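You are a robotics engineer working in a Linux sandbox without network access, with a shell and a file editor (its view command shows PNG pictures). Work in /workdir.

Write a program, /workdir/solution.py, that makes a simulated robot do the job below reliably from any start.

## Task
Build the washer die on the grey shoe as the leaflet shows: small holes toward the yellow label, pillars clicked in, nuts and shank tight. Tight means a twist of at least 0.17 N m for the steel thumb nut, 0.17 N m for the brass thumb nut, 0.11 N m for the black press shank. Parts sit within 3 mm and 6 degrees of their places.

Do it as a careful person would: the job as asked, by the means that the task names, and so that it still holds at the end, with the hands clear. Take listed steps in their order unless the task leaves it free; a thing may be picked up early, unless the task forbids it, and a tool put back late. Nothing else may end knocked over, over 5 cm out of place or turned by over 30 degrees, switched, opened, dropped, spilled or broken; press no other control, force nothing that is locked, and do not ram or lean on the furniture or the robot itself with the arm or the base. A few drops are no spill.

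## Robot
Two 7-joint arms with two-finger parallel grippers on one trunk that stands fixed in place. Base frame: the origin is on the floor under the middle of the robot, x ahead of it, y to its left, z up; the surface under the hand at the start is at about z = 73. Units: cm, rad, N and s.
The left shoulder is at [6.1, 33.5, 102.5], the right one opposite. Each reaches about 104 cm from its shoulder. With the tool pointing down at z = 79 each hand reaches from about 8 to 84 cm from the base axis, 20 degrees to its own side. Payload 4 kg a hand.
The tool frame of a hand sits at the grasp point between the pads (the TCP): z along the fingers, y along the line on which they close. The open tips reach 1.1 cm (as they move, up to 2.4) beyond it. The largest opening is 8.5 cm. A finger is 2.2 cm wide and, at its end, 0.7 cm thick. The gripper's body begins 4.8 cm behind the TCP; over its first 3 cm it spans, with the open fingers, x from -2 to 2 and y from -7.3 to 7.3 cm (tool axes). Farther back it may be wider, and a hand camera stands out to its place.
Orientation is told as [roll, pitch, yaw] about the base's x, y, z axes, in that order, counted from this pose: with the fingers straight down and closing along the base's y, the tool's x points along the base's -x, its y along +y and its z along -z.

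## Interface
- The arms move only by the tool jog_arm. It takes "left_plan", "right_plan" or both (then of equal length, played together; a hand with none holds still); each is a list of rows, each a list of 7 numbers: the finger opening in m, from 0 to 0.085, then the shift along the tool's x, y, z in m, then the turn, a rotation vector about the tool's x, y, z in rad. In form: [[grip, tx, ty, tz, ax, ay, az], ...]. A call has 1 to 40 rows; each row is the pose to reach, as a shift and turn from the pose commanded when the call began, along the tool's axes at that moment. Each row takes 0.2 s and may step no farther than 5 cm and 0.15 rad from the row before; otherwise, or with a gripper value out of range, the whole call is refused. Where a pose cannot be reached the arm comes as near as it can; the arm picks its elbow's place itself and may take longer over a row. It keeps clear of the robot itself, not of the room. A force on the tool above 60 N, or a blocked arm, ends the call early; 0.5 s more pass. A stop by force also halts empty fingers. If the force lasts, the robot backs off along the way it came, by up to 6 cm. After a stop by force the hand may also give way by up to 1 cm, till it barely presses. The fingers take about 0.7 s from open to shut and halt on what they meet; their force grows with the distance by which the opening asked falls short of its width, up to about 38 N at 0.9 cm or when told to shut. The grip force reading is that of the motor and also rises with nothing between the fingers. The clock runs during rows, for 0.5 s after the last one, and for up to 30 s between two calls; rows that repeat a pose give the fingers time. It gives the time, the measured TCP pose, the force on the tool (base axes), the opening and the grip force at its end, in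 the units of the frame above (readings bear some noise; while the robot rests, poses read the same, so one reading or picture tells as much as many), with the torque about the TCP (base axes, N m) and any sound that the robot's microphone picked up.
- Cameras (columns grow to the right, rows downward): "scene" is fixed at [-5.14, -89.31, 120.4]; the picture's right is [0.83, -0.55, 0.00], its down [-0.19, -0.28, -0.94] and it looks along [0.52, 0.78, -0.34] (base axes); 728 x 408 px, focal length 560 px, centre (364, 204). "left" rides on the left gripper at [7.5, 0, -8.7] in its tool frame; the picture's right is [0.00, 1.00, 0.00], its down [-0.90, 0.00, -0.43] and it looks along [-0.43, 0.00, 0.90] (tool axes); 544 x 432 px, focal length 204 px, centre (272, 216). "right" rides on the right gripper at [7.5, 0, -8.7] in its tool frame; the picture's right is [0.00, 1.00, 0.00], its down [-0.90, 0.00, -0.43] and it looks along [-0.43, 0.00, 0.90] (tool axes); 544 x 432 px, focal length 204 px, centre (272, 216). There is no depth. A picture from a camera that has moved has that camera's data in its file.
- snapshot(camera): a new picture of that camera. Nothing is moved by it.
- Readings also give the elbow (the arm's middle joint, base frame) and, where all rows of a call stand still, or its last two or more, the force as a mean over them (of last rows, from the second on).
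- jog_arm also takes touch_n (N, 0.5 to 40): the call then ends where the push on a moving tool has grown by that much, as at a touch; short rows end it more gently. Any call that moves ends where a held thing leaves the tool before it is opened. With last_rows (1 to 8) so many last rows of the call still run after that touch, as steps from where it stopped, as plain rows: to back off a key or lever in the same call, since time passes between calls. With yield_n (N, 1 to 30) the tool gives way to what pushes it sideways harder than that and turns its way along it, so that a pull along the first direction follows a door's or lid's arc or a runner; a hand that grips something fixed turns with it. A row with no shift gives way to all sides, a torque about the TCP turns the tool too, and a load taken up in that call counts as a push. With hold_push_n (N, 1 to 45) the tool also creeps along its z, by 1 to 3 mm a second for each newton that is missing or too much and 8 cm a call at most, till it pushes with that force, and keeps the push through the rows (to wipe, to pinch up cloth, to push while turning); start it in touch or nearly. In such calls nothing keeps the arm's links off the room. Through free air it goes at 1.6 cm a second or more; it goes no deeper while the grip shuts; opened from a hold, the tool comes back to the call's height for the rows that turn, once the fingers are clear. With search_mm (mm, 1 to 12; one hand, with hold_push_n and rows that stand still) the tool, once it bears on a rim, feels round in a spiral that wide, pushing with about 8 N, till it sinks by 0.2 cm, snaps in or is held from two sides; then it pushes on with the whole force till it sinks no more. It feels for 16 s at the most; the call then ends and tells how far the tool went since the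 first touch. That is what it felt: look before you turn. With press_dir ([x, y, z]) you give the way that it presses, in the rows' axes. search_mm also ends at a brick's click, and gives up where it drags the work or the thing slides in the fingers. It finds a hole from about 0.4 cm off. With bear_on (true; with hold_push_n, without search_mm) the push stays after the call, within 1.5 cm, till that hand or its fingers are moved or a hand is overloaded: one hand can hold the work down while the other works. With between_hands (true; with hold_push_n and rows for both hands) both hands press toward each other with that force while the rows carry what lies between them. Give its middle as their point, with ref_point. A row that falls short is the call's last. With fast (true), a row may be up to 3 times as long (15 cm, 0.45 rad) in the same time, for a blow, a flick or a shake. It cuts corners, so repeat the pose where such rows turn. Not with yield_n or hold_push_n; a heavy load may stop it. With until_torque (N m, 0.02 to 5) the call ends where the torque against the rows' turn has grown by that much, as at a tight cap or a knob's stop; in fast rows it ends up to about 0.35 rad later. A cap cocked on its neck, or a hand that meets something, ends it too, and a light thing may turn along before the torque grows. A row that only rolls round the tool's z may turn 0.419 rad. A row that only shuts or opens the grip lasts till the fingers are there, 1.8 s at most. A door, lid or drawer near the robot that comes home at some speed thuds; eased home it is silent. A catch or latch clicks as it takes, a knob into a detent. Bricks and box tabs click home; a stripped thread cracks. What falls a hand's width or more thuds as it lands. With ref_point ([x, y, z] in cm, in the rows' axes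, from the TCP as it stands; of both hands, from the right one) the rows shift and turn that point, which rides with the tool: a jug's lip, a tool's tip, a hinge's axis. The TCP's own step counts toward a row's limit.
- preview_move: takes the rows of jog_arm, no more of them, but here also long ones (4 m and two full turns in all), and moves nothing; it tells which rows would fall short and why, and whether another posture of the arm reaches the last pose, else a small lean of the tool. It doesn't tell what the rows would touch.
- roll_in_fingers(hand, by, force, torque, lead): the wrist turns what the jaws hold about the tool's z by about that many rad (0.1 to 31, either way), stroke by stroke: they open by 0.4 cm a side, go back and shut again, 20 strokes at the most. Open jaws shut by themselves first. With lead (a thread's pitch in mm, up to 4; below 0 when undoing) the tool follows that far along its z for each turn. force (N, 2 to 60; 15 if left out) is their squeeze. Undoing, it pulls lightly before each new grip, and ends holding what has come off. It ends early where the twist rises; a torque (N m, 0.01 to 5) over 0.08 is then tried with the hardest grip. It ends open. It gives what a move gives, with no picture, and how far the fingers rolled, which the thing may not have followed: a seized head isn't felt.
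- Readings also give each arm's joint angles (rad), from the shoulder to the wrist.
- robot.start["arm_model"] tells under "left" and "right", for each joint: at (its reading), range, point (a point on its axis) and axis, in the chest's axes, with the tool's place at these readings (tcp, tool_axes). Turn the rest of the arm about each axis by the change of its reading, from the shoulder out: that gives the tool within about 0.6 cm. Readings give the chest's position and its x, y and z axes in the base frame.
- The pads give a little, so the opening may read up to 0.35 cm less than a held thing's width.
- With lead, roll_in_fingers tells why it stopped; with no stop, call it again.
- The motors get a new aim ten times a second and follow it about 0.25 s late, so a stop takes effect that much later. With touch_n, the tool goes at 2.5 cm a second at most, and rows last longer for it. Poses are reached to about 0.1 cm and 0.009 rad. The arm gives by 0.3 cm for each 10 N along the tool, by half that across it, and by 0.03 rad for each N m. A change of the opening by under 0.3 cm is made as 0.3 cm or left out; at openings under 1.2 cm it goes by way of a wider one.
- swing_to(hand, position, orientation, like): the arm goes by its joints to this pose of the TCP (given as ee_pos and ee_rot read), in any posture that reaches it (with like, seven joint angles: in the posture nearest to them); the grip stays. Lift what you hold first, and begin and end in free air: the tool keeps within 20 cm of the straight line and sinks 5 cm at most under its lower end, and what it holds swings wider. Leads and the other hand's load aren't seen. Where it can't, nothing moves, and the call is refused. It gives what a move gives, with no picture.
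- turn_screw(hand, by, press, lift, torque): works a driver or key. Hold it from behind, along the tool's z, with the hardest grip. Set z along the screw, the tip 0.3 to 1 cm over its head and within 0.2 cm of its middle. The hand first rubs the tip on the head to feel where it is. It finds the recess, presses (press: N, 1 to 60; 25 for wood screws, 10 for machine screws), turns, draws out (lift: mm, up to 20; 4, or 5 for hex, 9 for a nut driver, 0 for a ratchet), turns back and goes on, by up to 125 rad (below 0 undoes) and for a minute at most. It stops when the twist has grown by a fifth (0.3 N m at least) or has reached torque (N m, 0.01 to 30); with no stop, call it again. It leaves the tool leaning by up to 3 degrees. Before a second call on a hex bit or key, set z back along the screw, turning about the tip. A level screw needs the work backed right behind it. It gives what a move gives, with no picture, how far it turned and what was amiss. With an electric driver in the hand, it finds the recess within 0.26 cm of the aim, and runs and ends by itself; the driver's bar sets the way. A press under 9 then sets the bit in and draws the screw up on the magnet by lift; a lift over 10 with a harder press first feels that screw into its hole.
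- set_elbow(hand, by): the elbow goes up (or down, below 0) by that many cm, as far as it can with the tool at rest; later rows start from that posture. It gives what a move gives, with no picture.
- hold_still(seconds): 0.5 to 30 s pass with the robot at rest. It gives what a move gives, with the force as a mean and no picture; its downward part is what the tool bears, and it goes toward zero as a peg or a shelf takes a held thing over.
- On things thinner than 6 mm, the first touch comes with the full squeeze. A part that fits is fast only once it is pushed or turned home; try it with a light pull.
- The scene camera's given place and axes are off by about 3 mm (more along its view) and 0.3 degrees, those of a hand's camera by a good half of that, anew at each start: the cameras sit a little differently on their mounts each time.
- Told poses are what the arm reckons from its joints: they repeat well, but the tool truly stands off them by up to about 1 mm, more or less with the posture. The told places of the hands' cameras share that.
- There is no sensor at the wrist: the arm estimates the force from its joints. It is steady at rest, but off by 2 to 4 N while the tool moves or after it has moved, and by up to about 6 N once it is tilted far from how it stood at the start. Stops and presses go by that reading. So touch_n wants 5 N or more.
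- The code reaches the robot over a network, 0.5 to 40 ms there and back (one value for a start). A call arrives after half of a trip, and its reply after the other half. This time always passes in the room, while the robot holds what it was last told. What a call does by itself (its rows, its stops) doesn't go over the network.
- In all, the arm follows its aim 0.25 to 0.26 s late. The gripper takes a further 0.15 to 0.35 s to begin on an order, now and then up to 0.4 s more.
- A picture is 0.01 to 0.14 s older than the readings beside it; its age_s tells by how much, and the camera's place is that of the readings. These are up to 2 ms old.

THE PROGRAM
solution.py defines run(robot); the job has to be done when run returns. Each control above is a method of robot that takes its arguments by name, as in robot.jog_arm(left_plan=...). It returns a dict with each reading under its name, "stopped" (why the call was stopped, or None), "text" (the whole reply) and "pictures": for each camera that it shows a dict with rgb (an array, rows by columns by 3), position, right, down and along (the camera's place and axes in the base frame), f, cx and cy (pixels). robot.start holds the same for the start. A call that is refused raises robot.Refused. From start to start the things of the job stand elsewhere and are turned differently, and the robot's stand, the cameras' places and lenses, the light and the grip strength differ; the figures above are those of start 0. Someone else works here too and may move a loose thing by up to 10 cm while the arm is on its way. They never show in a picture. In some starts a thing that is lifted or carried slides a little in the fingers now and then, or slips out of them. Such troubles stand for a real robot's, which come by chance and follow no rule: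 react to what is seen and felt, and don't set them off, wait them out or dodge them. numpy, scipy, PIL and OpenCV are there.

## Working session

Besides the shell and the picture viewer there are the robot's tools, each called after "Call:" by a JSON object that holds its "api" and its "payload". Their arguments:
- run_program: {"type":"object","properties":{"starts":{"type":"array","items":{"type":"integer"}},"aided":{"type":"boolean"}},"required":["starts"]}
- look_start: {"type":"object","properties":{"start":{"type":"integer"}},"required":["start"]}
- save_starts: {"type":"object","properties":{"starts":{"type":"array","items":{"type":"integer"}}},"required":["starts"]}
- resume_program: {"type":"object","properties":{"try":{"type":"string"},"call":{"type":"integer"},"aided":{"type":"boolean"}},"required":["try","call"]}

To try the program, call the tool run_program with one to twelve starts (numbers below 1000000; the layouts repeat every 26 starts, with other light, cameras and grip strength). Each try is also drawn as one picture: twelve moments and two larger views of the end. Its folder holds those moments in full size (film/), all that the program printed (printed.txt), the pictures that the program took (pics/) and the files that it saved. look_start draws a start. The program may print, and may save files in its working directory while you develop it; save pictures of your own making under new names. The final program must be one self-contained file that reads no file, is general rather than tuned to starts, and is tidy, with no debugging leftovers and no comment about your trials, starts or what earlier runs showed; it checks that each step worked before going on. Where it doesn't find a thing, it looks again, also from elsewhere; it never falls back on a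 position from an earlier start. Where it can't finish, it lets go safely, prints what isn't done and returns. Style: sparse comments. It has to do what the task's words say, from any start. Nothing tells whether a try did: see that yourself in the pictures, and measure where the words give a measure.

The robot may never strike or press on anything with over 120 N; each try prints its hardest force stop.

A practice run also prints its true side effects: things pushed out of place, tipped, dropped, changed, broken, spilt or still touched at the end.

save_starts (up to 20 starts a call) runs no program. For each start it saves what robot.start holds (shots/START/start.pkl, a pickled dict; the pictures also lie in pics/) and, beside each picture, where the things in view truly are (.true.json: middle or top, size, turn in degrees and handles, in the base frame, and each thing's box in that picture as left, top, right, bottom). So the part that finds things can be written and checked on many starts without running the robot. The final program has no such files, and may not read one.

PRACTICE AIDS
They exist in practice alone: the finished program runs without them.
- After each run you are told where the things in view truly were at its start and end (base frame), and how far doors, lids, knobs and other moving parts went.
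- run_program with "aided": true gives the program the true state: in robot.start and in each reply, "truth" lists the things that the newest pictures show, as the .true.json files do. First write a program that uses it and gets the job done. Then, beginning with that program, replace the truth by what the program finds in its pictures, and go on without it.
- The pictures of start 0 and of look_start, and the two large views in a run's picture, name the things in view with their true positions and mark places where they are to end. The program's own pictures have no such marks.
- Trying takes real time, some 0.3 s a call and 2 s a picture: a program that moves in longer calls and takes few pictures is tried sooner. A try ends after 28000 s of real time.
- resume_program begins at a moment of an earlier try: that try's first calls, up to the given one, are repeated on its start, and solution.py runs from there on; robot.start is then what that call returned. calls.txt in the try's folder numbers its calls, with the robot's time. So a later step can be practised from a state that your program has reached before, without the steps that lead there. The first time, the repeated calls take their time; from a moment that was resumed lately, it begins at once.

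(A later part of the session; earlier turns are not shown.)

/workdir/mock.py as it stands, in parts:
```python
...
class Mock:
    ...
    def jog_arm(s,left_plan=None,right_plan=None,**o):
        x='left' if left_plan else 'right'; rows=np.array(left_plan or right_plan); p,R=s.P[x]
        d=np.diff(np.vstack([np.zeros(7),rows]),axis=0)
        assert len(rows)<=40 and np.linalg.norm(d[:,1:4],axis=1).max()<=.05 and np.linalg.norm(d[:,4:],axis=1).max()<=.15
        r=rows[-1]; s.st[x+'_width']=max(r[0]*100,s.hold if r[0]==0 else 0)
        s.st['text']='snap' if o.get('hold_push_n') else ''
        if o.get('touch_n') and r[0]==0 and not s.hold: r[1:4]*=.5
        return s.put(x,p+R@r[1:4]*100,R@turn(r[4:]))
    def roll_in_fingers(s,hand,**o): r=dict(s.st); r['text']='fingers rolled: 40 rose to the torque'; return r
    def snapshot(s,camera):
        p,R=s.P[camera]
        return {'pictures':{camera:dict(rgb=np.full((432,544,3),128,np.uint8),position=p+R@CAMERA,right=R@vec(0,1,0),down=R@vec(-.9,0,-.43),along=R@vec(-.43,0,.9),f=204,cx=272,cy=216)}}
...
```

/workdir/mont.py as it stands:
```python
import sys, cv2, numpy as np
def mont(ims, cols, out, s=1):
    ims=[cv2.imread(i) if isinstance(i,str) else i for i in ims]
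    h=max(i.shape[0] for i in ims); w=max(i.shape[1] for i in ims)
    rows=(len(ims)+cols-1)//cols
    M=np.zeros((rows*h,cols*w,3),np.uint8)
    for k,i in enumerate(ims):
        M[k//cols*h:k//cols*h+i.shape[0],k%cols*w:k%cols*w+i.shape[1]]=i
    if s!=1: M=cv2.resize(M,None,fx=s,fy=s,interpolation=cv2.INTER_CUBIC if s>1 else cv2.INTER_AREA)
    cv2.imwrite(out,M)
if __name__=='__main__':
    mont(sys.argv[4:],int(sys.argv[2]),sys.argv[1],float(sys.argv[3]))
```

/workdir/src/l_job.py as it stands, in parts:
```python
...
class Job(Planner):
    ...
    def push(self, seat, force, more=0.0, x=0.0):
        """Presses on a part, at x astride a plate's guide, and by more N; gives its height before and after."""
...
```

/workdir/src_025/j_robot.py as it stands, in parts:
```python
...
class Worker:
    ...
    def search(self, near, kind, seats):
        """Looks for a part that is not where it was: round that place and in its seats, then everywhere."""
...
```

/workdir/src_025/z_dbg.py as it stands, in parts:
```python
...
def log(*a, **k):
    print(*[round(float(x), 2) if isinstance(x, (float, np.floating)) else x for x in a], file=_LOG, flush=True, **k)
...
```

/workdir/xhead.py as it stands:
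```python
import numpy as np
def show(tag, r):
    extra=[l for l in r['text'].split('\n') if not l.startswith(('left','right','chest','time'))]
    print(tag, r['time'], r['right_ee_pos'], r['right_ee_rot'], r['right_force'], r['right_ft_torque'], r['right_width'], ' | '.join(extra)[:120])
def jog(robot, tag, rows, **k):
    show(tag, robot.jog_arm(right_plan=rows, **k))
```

```bash
cd /workdir && cp -r src src_029; cat > r6.py <<'EOF'
# r6.py RUNPREFIX: total roll per threaded part (T = torque stop), clicks, ring/punch pushes
import re,glob,sys
for d in sorted(glob.glob(f'runs/{sys.argv[1]}_*')):
    out=[];snaps=0;push=[]
    for l in open(d+'/log.txt'):
        if l.startswith('MOVE'): k=l[6:8]; name=l[6:22]; tot=0
        if 'roll_' in l:
            m=re.search(r'rolled: (-?[\d.]+)',l); tot+=float(m.group(1)) if m else 0
            if 'stopped' in l: out.append(f'{k}{tot:.1f}'+('T' if 'rose to the torque' in l else '!!'))
        snaps+='snap' in l
        if l.startswith('  pushed'): last=l.split()[2]
        if l.startswith('  sits') and re.search('ring \[|pillar|e punch|l punch',l) and 'spring' not in l: push.append(last)
    print(d.split('start')[1],*out,'snaps',snaps,'P',*push)
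EOF
python3 r6.py 029; cat > ends.py <<'EOF'
import sys,glob,cv2
from mont import mont
ims=[]
for d in sorted(glob.glob(f'/workdir/runs/{sys.argv[1]}_*')):
    f=sorted(glob.glob(d+'/pics/*.png'),key=lambda f:int(f.split('/')[-1].split('_')[0]))[-1]
    im=cv2.resize(cv2.imread(f)[20:300,122:422],(320,298)); cv2.putText(im,d.split('start')[1],(2,14),0,.5,(0,255,0)); ims.append(im)
mont(ims,4,'/workdir/v/a.png')
EOF
python3 ends.py 029
```

```text
100 st37.9T st37.5T br37.5T br37.8T pr18.5T snaps 2 P -0.03 -0.05 -0.03 -0.04 -0.03 -0.03
101 st37.8T st37.8T br37.8T br37.8T pr18.7T snaps 2 P -0.01 -0.03 -0.0 0.0 -0.01 -0.02
102 st37.6T st37.6T br37.6T br37.8T pr18.4T snaps 2 P -0.02 -0.04 -0.04 0.0 -0.02 -0.01
103 st37.6T st38.0T br38.0T br37.7T pr18.4T snaps 2 P -0.02 -0.01 -0.0 -0.01 -0.02 -0.02
104 st37.7T st37.9T br37.5T br37.8T pr18.3T snaps 2 P 0.06 0.09 0.04 0.06 0.09 0.09
105 st37.4T st37.4T br37.4T br37.8T pr18.4T snaps 2 P 0.07 0.06 0.06 0.03 0.03 0.07
106 st37.7T st37.6T br37.5T br37.6T pr18.5T snaps 2 P -0.0 -0.0 0.04 0.0 0.01 -0.0
107 st37.7T st37.7T br37.7T br37.7T pr18.3T snaps 2 P 0.04 0.06 -0.02 0.05 0.05 0.04
108 st37.9T st37.6T br37.3T br37.4T pr18.7T snaps 2 P 0.02 0.02 0.03 -0.02 0.03 0.03
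109 st37.4T st37.6T br37.4T br38.0T pr18.3T snaps 2 P 0.01 0.02 0.07 0.04 0.04 0.03
110 st37.4T st37.6T br37.5T br37.6T pr18.6T snaps 2 P -0.02 -0.01 0.02 -0.01 -0.01 -0.03
111 st37.8T st37.8T br37.8T br37.8T pr18.4T snaps 2 P 0.01 -0.0 0.01 0.02 0.02 0.02/workdir/r6.py:12: SyntaxWarning: invalid escape sequence '\['
  if l.startswith('  sits') and re.search('ring \[|pillar|e punch|l punch',l) and 'spring' not in l: push.append(last)
```

View /workdir/v/a.png

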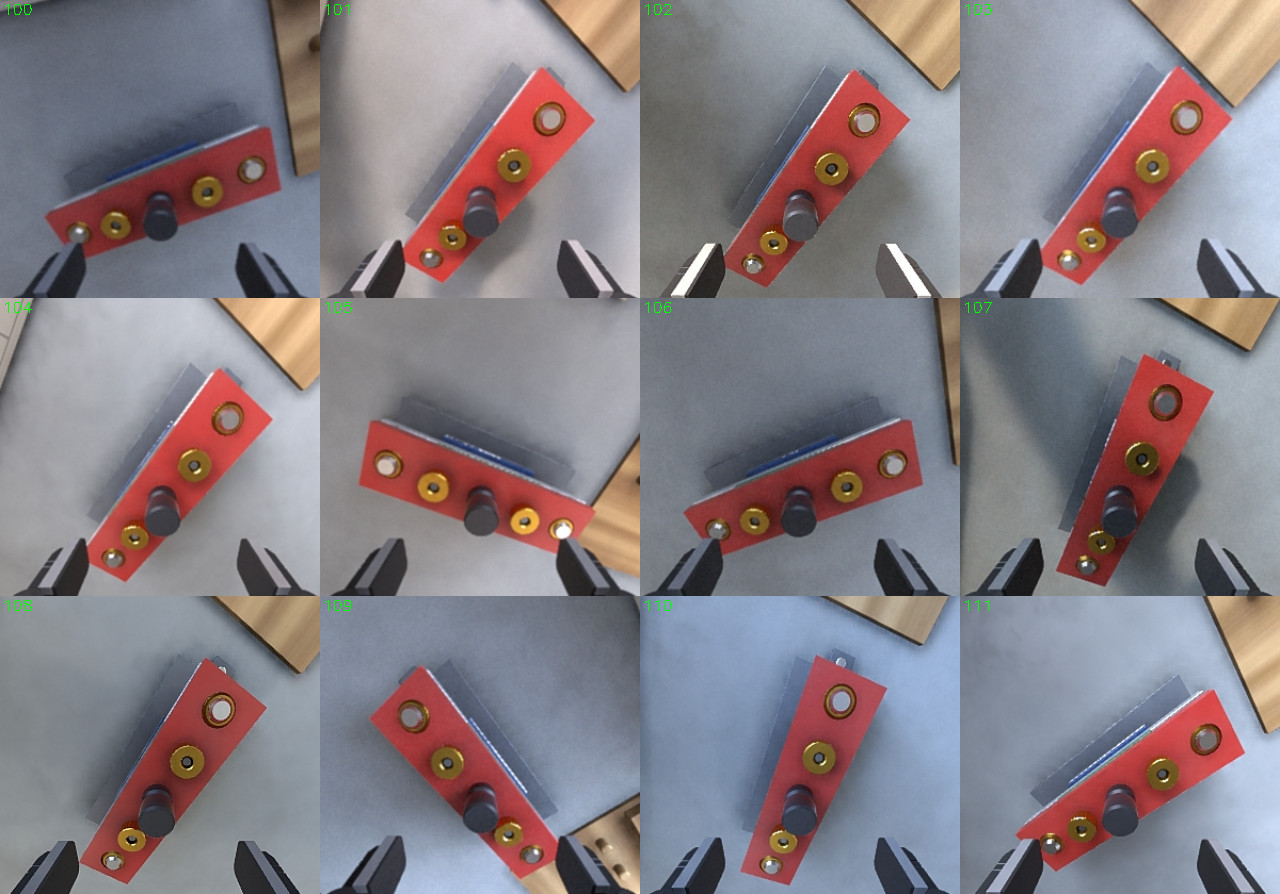

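```bash
cd /workdir && cat xhead.py > solution.py; cat >> solution.py <<'EOF'
def short(tag, r):
    extra=[l for l in r['text'].split('\n') if not l.startswith(('left','right','chest','time'))]
    print(tag, 'z', r['right_ee_pos'][2], 'yaw', r['right_ee_rot'][2], 'T', r['right_ft_torque'][2], ' | '.join(extra)[:110])
def run(robot):
    robot.jog_arm(right_plan=[[0,0,0,0.002,0,0,0],[0,0,0,0.004,0,0,0],[0,0,0,0.004,0,0,0]])
    for k in range(3):
        r=robot.roll_in_fingers(hand='right', by=30, lead=1.5, torque=1.42*0.11); short('roll',r)
        if 'rose' in r['text']: break
    robot.snapshot(camera='right')
    short('shut', robot.jog_arm(right_plan=[[0,0,0,0,0,0,0]]*3))
    out=[]
    for k in range(22):
        r=robot.jog_arm(right_plan=[[0,0,0,0,0,0,0.02]]*3); out.append((r['right_ee_rot'][2], r['right_ft_torque'][2]))
        if 'heard' in r['text']: short('heard',r)
    print(*out)
    out=[]
    for k in range(12):
        r=robot.jog_arm(right_plan=[[0,0,0,0,0,0,-0.02]]*3); out.append((r['right_ee_rot'][2], r['right_ft_torque'][2]))
    print(*out)
    robot.jog_arm(right_plan=[[0.035,0,0,0,0,0,0]]*3)
    out=[]
    for k in (1,1,1,1,-1,-1,-1,-1):
        r=robot.jog_arm(right_plan=[[0.035,0,0,0,0,0,0.02*k]]*3); out.append((r['right_ee_rot'][2], r['right_ft_torque'][2]))
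    print('free',*out)
    for t in (0.18,0.22,0.26,0.3):
        short(f'roll {t}',robot.roll_in_fingers(hand='right', by=3, lead=1.5, torque=t))
EOF
```

```text
(no output)
```

Call:
{"api": "resume_program", "payload": {"try": "025_start43", "call": 803}}

```text
start 43: the program ran to its end; ended at 2353 s after 52 calls; force stops 0; side effects: none; picture: runs/030_start43/film.png
truly, at the start (base frame, cm): steel die plate middle [44.3, -6.3, 73.6], turned 110.0 degrees; small die ring middle [65.0, -9.3, 73.6], turned 85.0 degrees; large die ring middle [65.7, -21.9, 74.5], turned -12.0 degrees; blue stripper plate middle [44.6, 12.4, 73.5], turned 15.0 degrees; long punch plate middle [68.5, 27.7, 75.1], turned -101.0 degrees; green spacer plate middle [53.5, 30.2, 73.4], turned 81.0 degrees; red top plate middle [45.2, 40.9, 73.6], turned 176.0 degrees; small round punch middle [41.7, -27.5, 75.4], turned -129.0 degrees; large round punch middle [52.0, -10.8, 75.4], turned 78.0 degrees; yellow die spring middle [61.3, 18.9, 75.0], turned -9.0 degrees; brass guide bush middle [76.8, -8.5, 75.0], turned 151.0 degrees; yellow die spring middle [65.2, -42.3, 75.0], turned 65.0 degrees; brass guide bush middle [80.7, -35.6, 75.0], turned 152.0 degrees; steel thumb nut middle [68.2, 6.9, 73.7], turned 69.0 degrees; brass thumb nut middle [87.3, -41.2, 73.7], turned 158.0 degrees; guide pillar middle [70.0, -15.0, 78.9], turned -90.0 degrees
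truly, at the end (base frame, cm): steel die plate middle [57.2, 4.0, 75.8], turned -90.0 degrees; blue stripper plate middle [57.2, 4.0, 76.9], turned -90.0 degrees; long punch plate middle [57.2, 4.0, 81.9], turned -90.0 degrees; green spacer plate middle [57.2, 3.9, 81.4], turned -91.0 degrees; red top plate middle [57.2, 4.0, 82.4], turned -90.0 degrees; small round punch middle [55.8, 4.0, 79.3], turned 9.0 degrees; yellow die spring middle [57.3, 12.0, 77.2], turned 157.0 degrees; brass guide bush middle [57.2, -4.0, 81.2], turned -90.0 degrees; yellow die spring middle [57.1, -4.0, 77.2], turned 80.0 degrees; brass guide bush middle [57.2, 12.0, 81.2], turned -115.0 degrees; steel thumb nut middle [57.2, 0.0, 78.1], turned -22.0 degrees; brass thumb nut middle [57.2, 8.0, 83.7], turned -145.0 degrees; guide pillar middle [57.2, 12.0, 78.6], turned -90.0 degrees; brass thumb nut middle [57.2, 0.0, 83.7], turned 94.0 degrees; guide pillar middle [57.2, -4.0, 78.6], turned -15.0 degrees; black press shank middle [57.2, 4.0, 84.6], turned -175.0 degrees
roll z 87.47 yaw 0.876 T 0.21 fingers rolled: 15.359 | strokes: 6
roll z 87.45 yaw 1.733 T 0.18 fingers rolled: 2.635 | strokes: 3 | stopped: the twist at the wrist rose to the torque asked for
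shut z 87.46 yaw 1.733 T 0.15 
(1.721, 0.29) (1.7, 0.38) (1.686, 0.44) (1.664, 0.36) (1.642, 0.29) (1.621, 0.31) (1.599, 0.19) (1.585, 0.32) (1.567, 0.42) (1.548, 0.34) (1.522, 0.28) (1.501, 0.41) (1.482, 0.29) (1.464, 0.2) (1.447, 0.34) (1.426, 0.46) (1.412, 0.64) (1.386, 0.59) (1.374, 0.67) (1.351, 0.64) (1.328, 0.5) (1.305, 0.51)
(1.308, -0.05) (1.33, -0.05) (1.349, -0.04) (1.374, -0.02) (1.393, -0.12) (1.412, -0.09) (1.433, -0.28) (1.454, -0.28) (1.47, -0.43) (1.492, -0.29) (1.517, -0.21) (1.529, -0.21)
free (1.52, -0.09) (1.498, -0.07) (1.48, 0.04) (1.459, 0.07) (1.475, 0.15) (1.498, 0.23) (1.515, 0.11) (1.532, 0.08)
roll 0.18 z 87.48 yaw 1.373 T 0.09 fingers rolled: 0.017 | strokes: 2 | stopped: the twist at the wrist rose to the torque asked for
roll 0.22 z 87.48 yaw 1.218 T 0.03 fingers rolled: 0.017 | strokes: 2 | stopped: the twist at the wrist rose to the torque asked for
roll 0.26 z 87.51 yaw 1.03 T -0.06 fingers rolled: 0.035 | strokes: 2 | stopped: the twist at the wrist rose to the torque asked for
roll 0.3 z 87.52 yaw 2.948 T 0.08 fingers rolled: 0.017 | strokes: 2 | stopped: the twist at the wrist rose to the torque asked for
```

```bash
cd /workdir && cat >> xhead.py <<'EOF'
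def short(tag, r):
    extra=[l for l in r['text'].split('\n') if not l.startswith(('left','right','chest','time'))]
    print(tag, 'z', r['right_ee_pos'][2], 'yaw', r['right_ee_rot'][2], 'T', r['right_ft_torque'][2], ' | '.join(extra)[:70])
def true(robot):
    T=[t for t in robot.snapshot(camera='right')['truth'] if 'shank' in t['name']]
    print('   true',{k:v for k,v in T[0].items() if k not in ('name','box','size','centre')} if T else None)
EOF
cat xhead.py > solution.py; cat >> solution.py <<'EOF'
def run(robot):
    robot.jog_arm(right_plan=[[0,0,0,0.002,0,0,0],[0,0,0,0.004,0,0,0],[0,0,0,0.004,0,0,0]])
    true(robot)
    for k in range(3):
        r=robot.roll_in_fingers(hand='right', by=30, lead=1.5, torque=1.42*0.11); short('roll',r); true(robot)
        if 'rose' in r['text']: break
EOF
```

```text
(no output)
```

Call:
{"api": "resume_program", "payload": {"try": "025_start43", "call": 803, "aided": true}}

```text
start 43: the program ran to its end; ended at 2240 s after 6 calls; force stops 0; side effects: none; picture: runs/031_start43/film.png
truly, at the start (base frame, cm): steel die plate middle [44.3, -6.3, 73.6], turned 110.0 degrees; small die ring middle [65.0, -9.3, 73.6], turned 85.0 degrees; large die ring middle [65.7, -21.9, 74.5], turned -12.0 degrees; blue stripper plate middle [44.6, 12.4, 73.5], turned 15.0 degrees; long punch plate middle [68.5, 27.7, 75.1], turned -101.0 degrees; green spacer plate middle [53.5, 30.2, 73.4], turned 81.0 degrees; red top plate middle [45.2, 40.9, 73.6], turned 176.0 degrees; small round punch middle [41.7, -27.5, 75.4], turned -129.0 degrees; large round punch middle [52.0, -10.8, 75.4], turned 78.0 degrees; yellow die spring middle [61.3, 18.9, 75.0], turned -9.0 degrees; brass guide bush middle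 [76.8, -8.5, 75.0], turned 151.0 degrees; yellow die spring middle [65.2, -42.3, 75.0], turned 65.0 degrees; brass guide bush middle [80.7, -35.6, 75.0], turned 152.0 degrees; steel thumb nut middle [68.2, 6.9, 73.7], turned 69.0 degrees; brass thumb nut middle [87.3, -41.2, 73.7], turned 158.0 degrees; guide pillar middle [70.0, -15.0, 78.9], turned -90.0 degrees
truly, at the end (base frame, cm): steel die plate middle [57.2, 4.0, 75.8], turned -90.0 degrees; blue stripper plate middle [57.2, 4.0, 76.9], turned -90.0 degrees; long punch plate middle [57.2, 4.0, 81.9], turned -90.0 degrees; green spacer plate middle [57.2, 3.9, 81.4], turned -91.0 degrees; red top plate middle [57.2, 4.0, 82.4], turned -90.0 degrees; small round punch middle [55.8, 4.0, 79.3], turned 9.0 degrees; yellow die spring middle [57.3, 12.0, 77.2], turned 157.0 degrees; brass guide bush middle [57.2, -4.0, 81.2], turned -90.0 degrees; yellow die spring middle [57.2, -4.0, 77.2], turned 80.0 degrees; brass guide bush middle [57.2, 12.0, 81.2], turned -115.0 degrees; steel thumb nut middle [57.2, 0.0, 78.1], turned -22.0 degrees; brass thumb nut middle [57.2, 8.0, 83.7], turned -144.0 degrees; guide pillar middle [57.2, 12.0, 78.6], turned -90.0 degrees; brass thumb nut middle [57.2, 0.0, 83.7], turned 94.0 degrees; guide pillar middle [57.2, -4.0, 78.6], turned -15.0 degrees; black press shank middle [57.2, 4.0, 84.6], turned -168.0 degrees
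   true {'yaw': -176.0, 'tilt': 0, 'foot_top_z': [82.5, 87.7]}
roll z 87.46 yaw 0.867 T 0.18 fingers rolled: 15.359 | strokes: 6
   true {'yaw': 23.0, 'tilt': 0, 'foot_top_z': [82.1, 87.3]}
roll z 87.33 yaw 1.731 T 0.02 fingers rolled: 2.653 | strokes: 3 | stopped: the twist at the wrist r
   true {'yaw': -168.0, 'tilt': 0, 'foot_top_z': [82.0, 87.2]}
```

```bash
cd /workdir && ls && cat build.py && wc -l src/*.py && grep -n "def tighten" -A70 src/l_job.py
```

```text
a1.py
a10.py
a11.py
a12.py
a13.py
a14.py
a15.py
a16.py
a17.py
a18.py
a19.py
a2.py
a3.py
a4.py
a5.py
a6.py
a7.py
a8.py
a9.py
an.py
b1.py
b2.py
b3.py
b4.py
b5.py
b6.py
b7.py
b8.py
build.py
c1.py
crop.py
dv.py
e1.py
e2.py
e3.py
e4.py
e5.py
e6.py
ed.py
ends.py
ep.py
episodes.pkl
ev.sh
exp1.py
exp2.py
exp3.py
exp_drag.py
geo.py
hook.py
hook2.py
kin0.py
lib0.py
m1.py
m2.py
m3.py
m4.py
meas.py
mock.py
mock2.py
mock3.py
mock4.py
mode.txt
mont.py
mount0.pkl
o1.txt
o2.txt
p1.py
pics
pm.py
r1.py
r2.py
r3.py
r4.py
r5.py
r6.py
resume.txt
runs
seg.sh
shots
solution.py
solution_010.py
solution_014.py
solution_015.py
src
src_010
src_014
src_015
src_016pre
src_020
src_023
src_025
src_029
src_v1
st.py
start0
t.py
t1.py
t13.py
t14.py
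t15.py
t16.py
t17.py
t18.py
t2.py
t3.py
t4.py
t5.py
t6.py
t7.py
t8.py
t9.py
tr.sh
v
xhead.py
import glob,sys,re
final='final' in sys.argv
out=''.join(open(f).read() for f in sorted(glob.glob('/workdir/src/[a-y]*.py')))
if final: out=''.join(l for l in out.splitlines(True) if not l.rstrip().endswith('#DBG')); out=re.sub(r'\n{4,}','\n\n\n',out).rstrip()+'\n'
else: out+='\n\n'+open('/workdir/src/z_dbg.py').read()
open('/workdir/solution.py','w').write(out); compile(out,'solution.py','exec'); print(len(out.splitlines()),'lines')
    51 src/a_head.py
    93 src/b_solid.py
    91 src/c_view.py
   244 src/d_arm.py
   139 src/e_kinds.py
   156 src/f_fit.py
   168 src/g_find.py
   210 src/h_scene.py
   143 src/i_grasp.py
   267 src/j_robot.py
   283 src/k_plan.py
   437 src/l_job.py
    70 src/z_dbg.py
  2352 total
240:    def tighten(self, arm, seat, home, left):
241-        """Screws a part down, the hand following it to home; True if the twist rose when little was left."""
242-        arm.load, per_rad, sunk = None, seat.pitch / (20 * PI), 0.0
243-        for _ in range(9):
244-            margin = 1.42 if sunk < left + 0.1 else 1.15  # a weak grip slips before the higher twist
245-            sunk += per_rad * arm.roll(30, lead=seat.pitch, torque=margin * seat.torque)
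246-            if 'rose to the torque' in arm.text:
247-                if sunk > left - 0.35 * seat.catch:
248-                    return True
249-                sunk -= per_rad * arm.roll(-sunk / per_rad - 1, lead=-seat.pitch, force=40)
250-            elif arm.width < 1 or sunk > left + 0.9:
251-                break
252-            else:
253-                arm.move(home + UP * max(left - sunk, 0), step=0.2, rest=1)
254-        return False
255-
256:    def tighten_again(self, seat):
257-        """Takes a new grip on a part that is on its thread already."""
258-        move = self.plan_fitting(seat.thing, seat)
259-        if move is None:
260-            raise Stuck(f'the fingers cannot turn the {seat.kind.name}')
261-        arm, (home, R) = move.arm, move.grasp.on(move.target)
262-        self.use(arm)
263-        self.open_hand(arm, move.grasp.width + move.release)
264-        self.go(arm, home + UP * (seat.catch + move.grasp.hover + 1), R)
265-        if arm.lower(home[2] + seat.proud):
266-            seat.tight = self.tighten(arm, seat, home, seat.proud)
267-        self.scene.things.remove(seat.thing)
268-        self.let_go(arm, seat.fill(self.scene.shoe), move.grasp.width + move.release)
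269-        if not seat.tight:
270-            self.unseat(seat, 'did not come tight')
271-
272-    def touch_down(self, touch, deeper):
273-        """Sets the finger tips on a part, feeling for it so much deeper than it should be."""
274-        self.use(touch.arm)
275-        self.open_hand(touch.arm, touch.width)
276-        self.go(touch.arm, touch.p + UP * 2, touch.R)
277-        touch.arm.lower(touch.p[2] - deeper, 0.2)
278-
279-    def slide(self, touch):
280-        arm, thing = touch.arm, touch.thing
281-        self.touch_down(touch, 1.0)
282-        there = -0.22 < arm.pos[2] - touch.p[2] < 0.5
283-        if there:
284-            start = arm.pos
285-            arm.press(9)
286-            arm.press(9, touch.shift)
287-            thing.t += (arm.pos - start) * (1, 1, 0)
288-        arm.lift(4)
289-        if not there:
290-            self.miss(thing, 'is not where it was')
291-
292-    def push(self, seat, force, more=0.0, x=0.0):
293-        """Presses on a part, at x astride a plate's guide, and by more N; gives its height before and after."""
294-        thing, width = seat.thing, 3.2 * bool(x)
295-        attitudes = map(tool_axes, thing.yaw + vec(0, PI) if x else SPINS)
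296-        touch = self.plan_touch(thing, -UP * seat.proud, attitudes, x, width)
297-        if touch is None:
298-            raise Stuck(f'the fingers cannot press on the {thing.kind.name}')
299-        arm, home = touch.arm, touch.p[2] - seat.proud
300-        self.touch_down(touch, seat.proud + 0.5)
301-        before = arm.pos[2] - home
302-        arm.press(force)
303-        if more:
304-            arm.move(arm.aim - UP * arm.GIVE * more, step=0.15, rest=3)
305-        arm.lift(1.0, 1.0)
306-        arm.lower(home - 0.5, 0.2)
307-        after = arm.pos[2] - home
308-        log('  pushed', before, after)  #DBG
309-        arm.lift(3)
310-        return before, after
311-
312-    def walk_home(self, seat):
313-        """Presses down a plate that binds on its guides, always at its higher end."""
314-        x = PILLAR_X if seat.kind in (HOLDER, TOP) else STUD_X
315-        heights = {x: np.inf, -x: np.inf}
316-        for n in range(12):
317-            end = max(heights, key=heights.get)
318-            heights[end] = self.push(seat, min(45, 18 + 9 * n), x=end)[1]
319-            if max(heights.values()) < 0.2:
320-                self.scene.things = self.scene.others(seat.thing) + [seat.fill(self.scene.shoe)]
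321-                return
322-        self.unseat(seat, 'sticks on its guides')
323-
324-    def sits(self, thing, views):
325-        """Whether the pictures show the part in its place."""
326-        others = self.scene.others(thing)
```

```bash
cd /workdir; diff -rq src src_029
```

```text
(no output)
```

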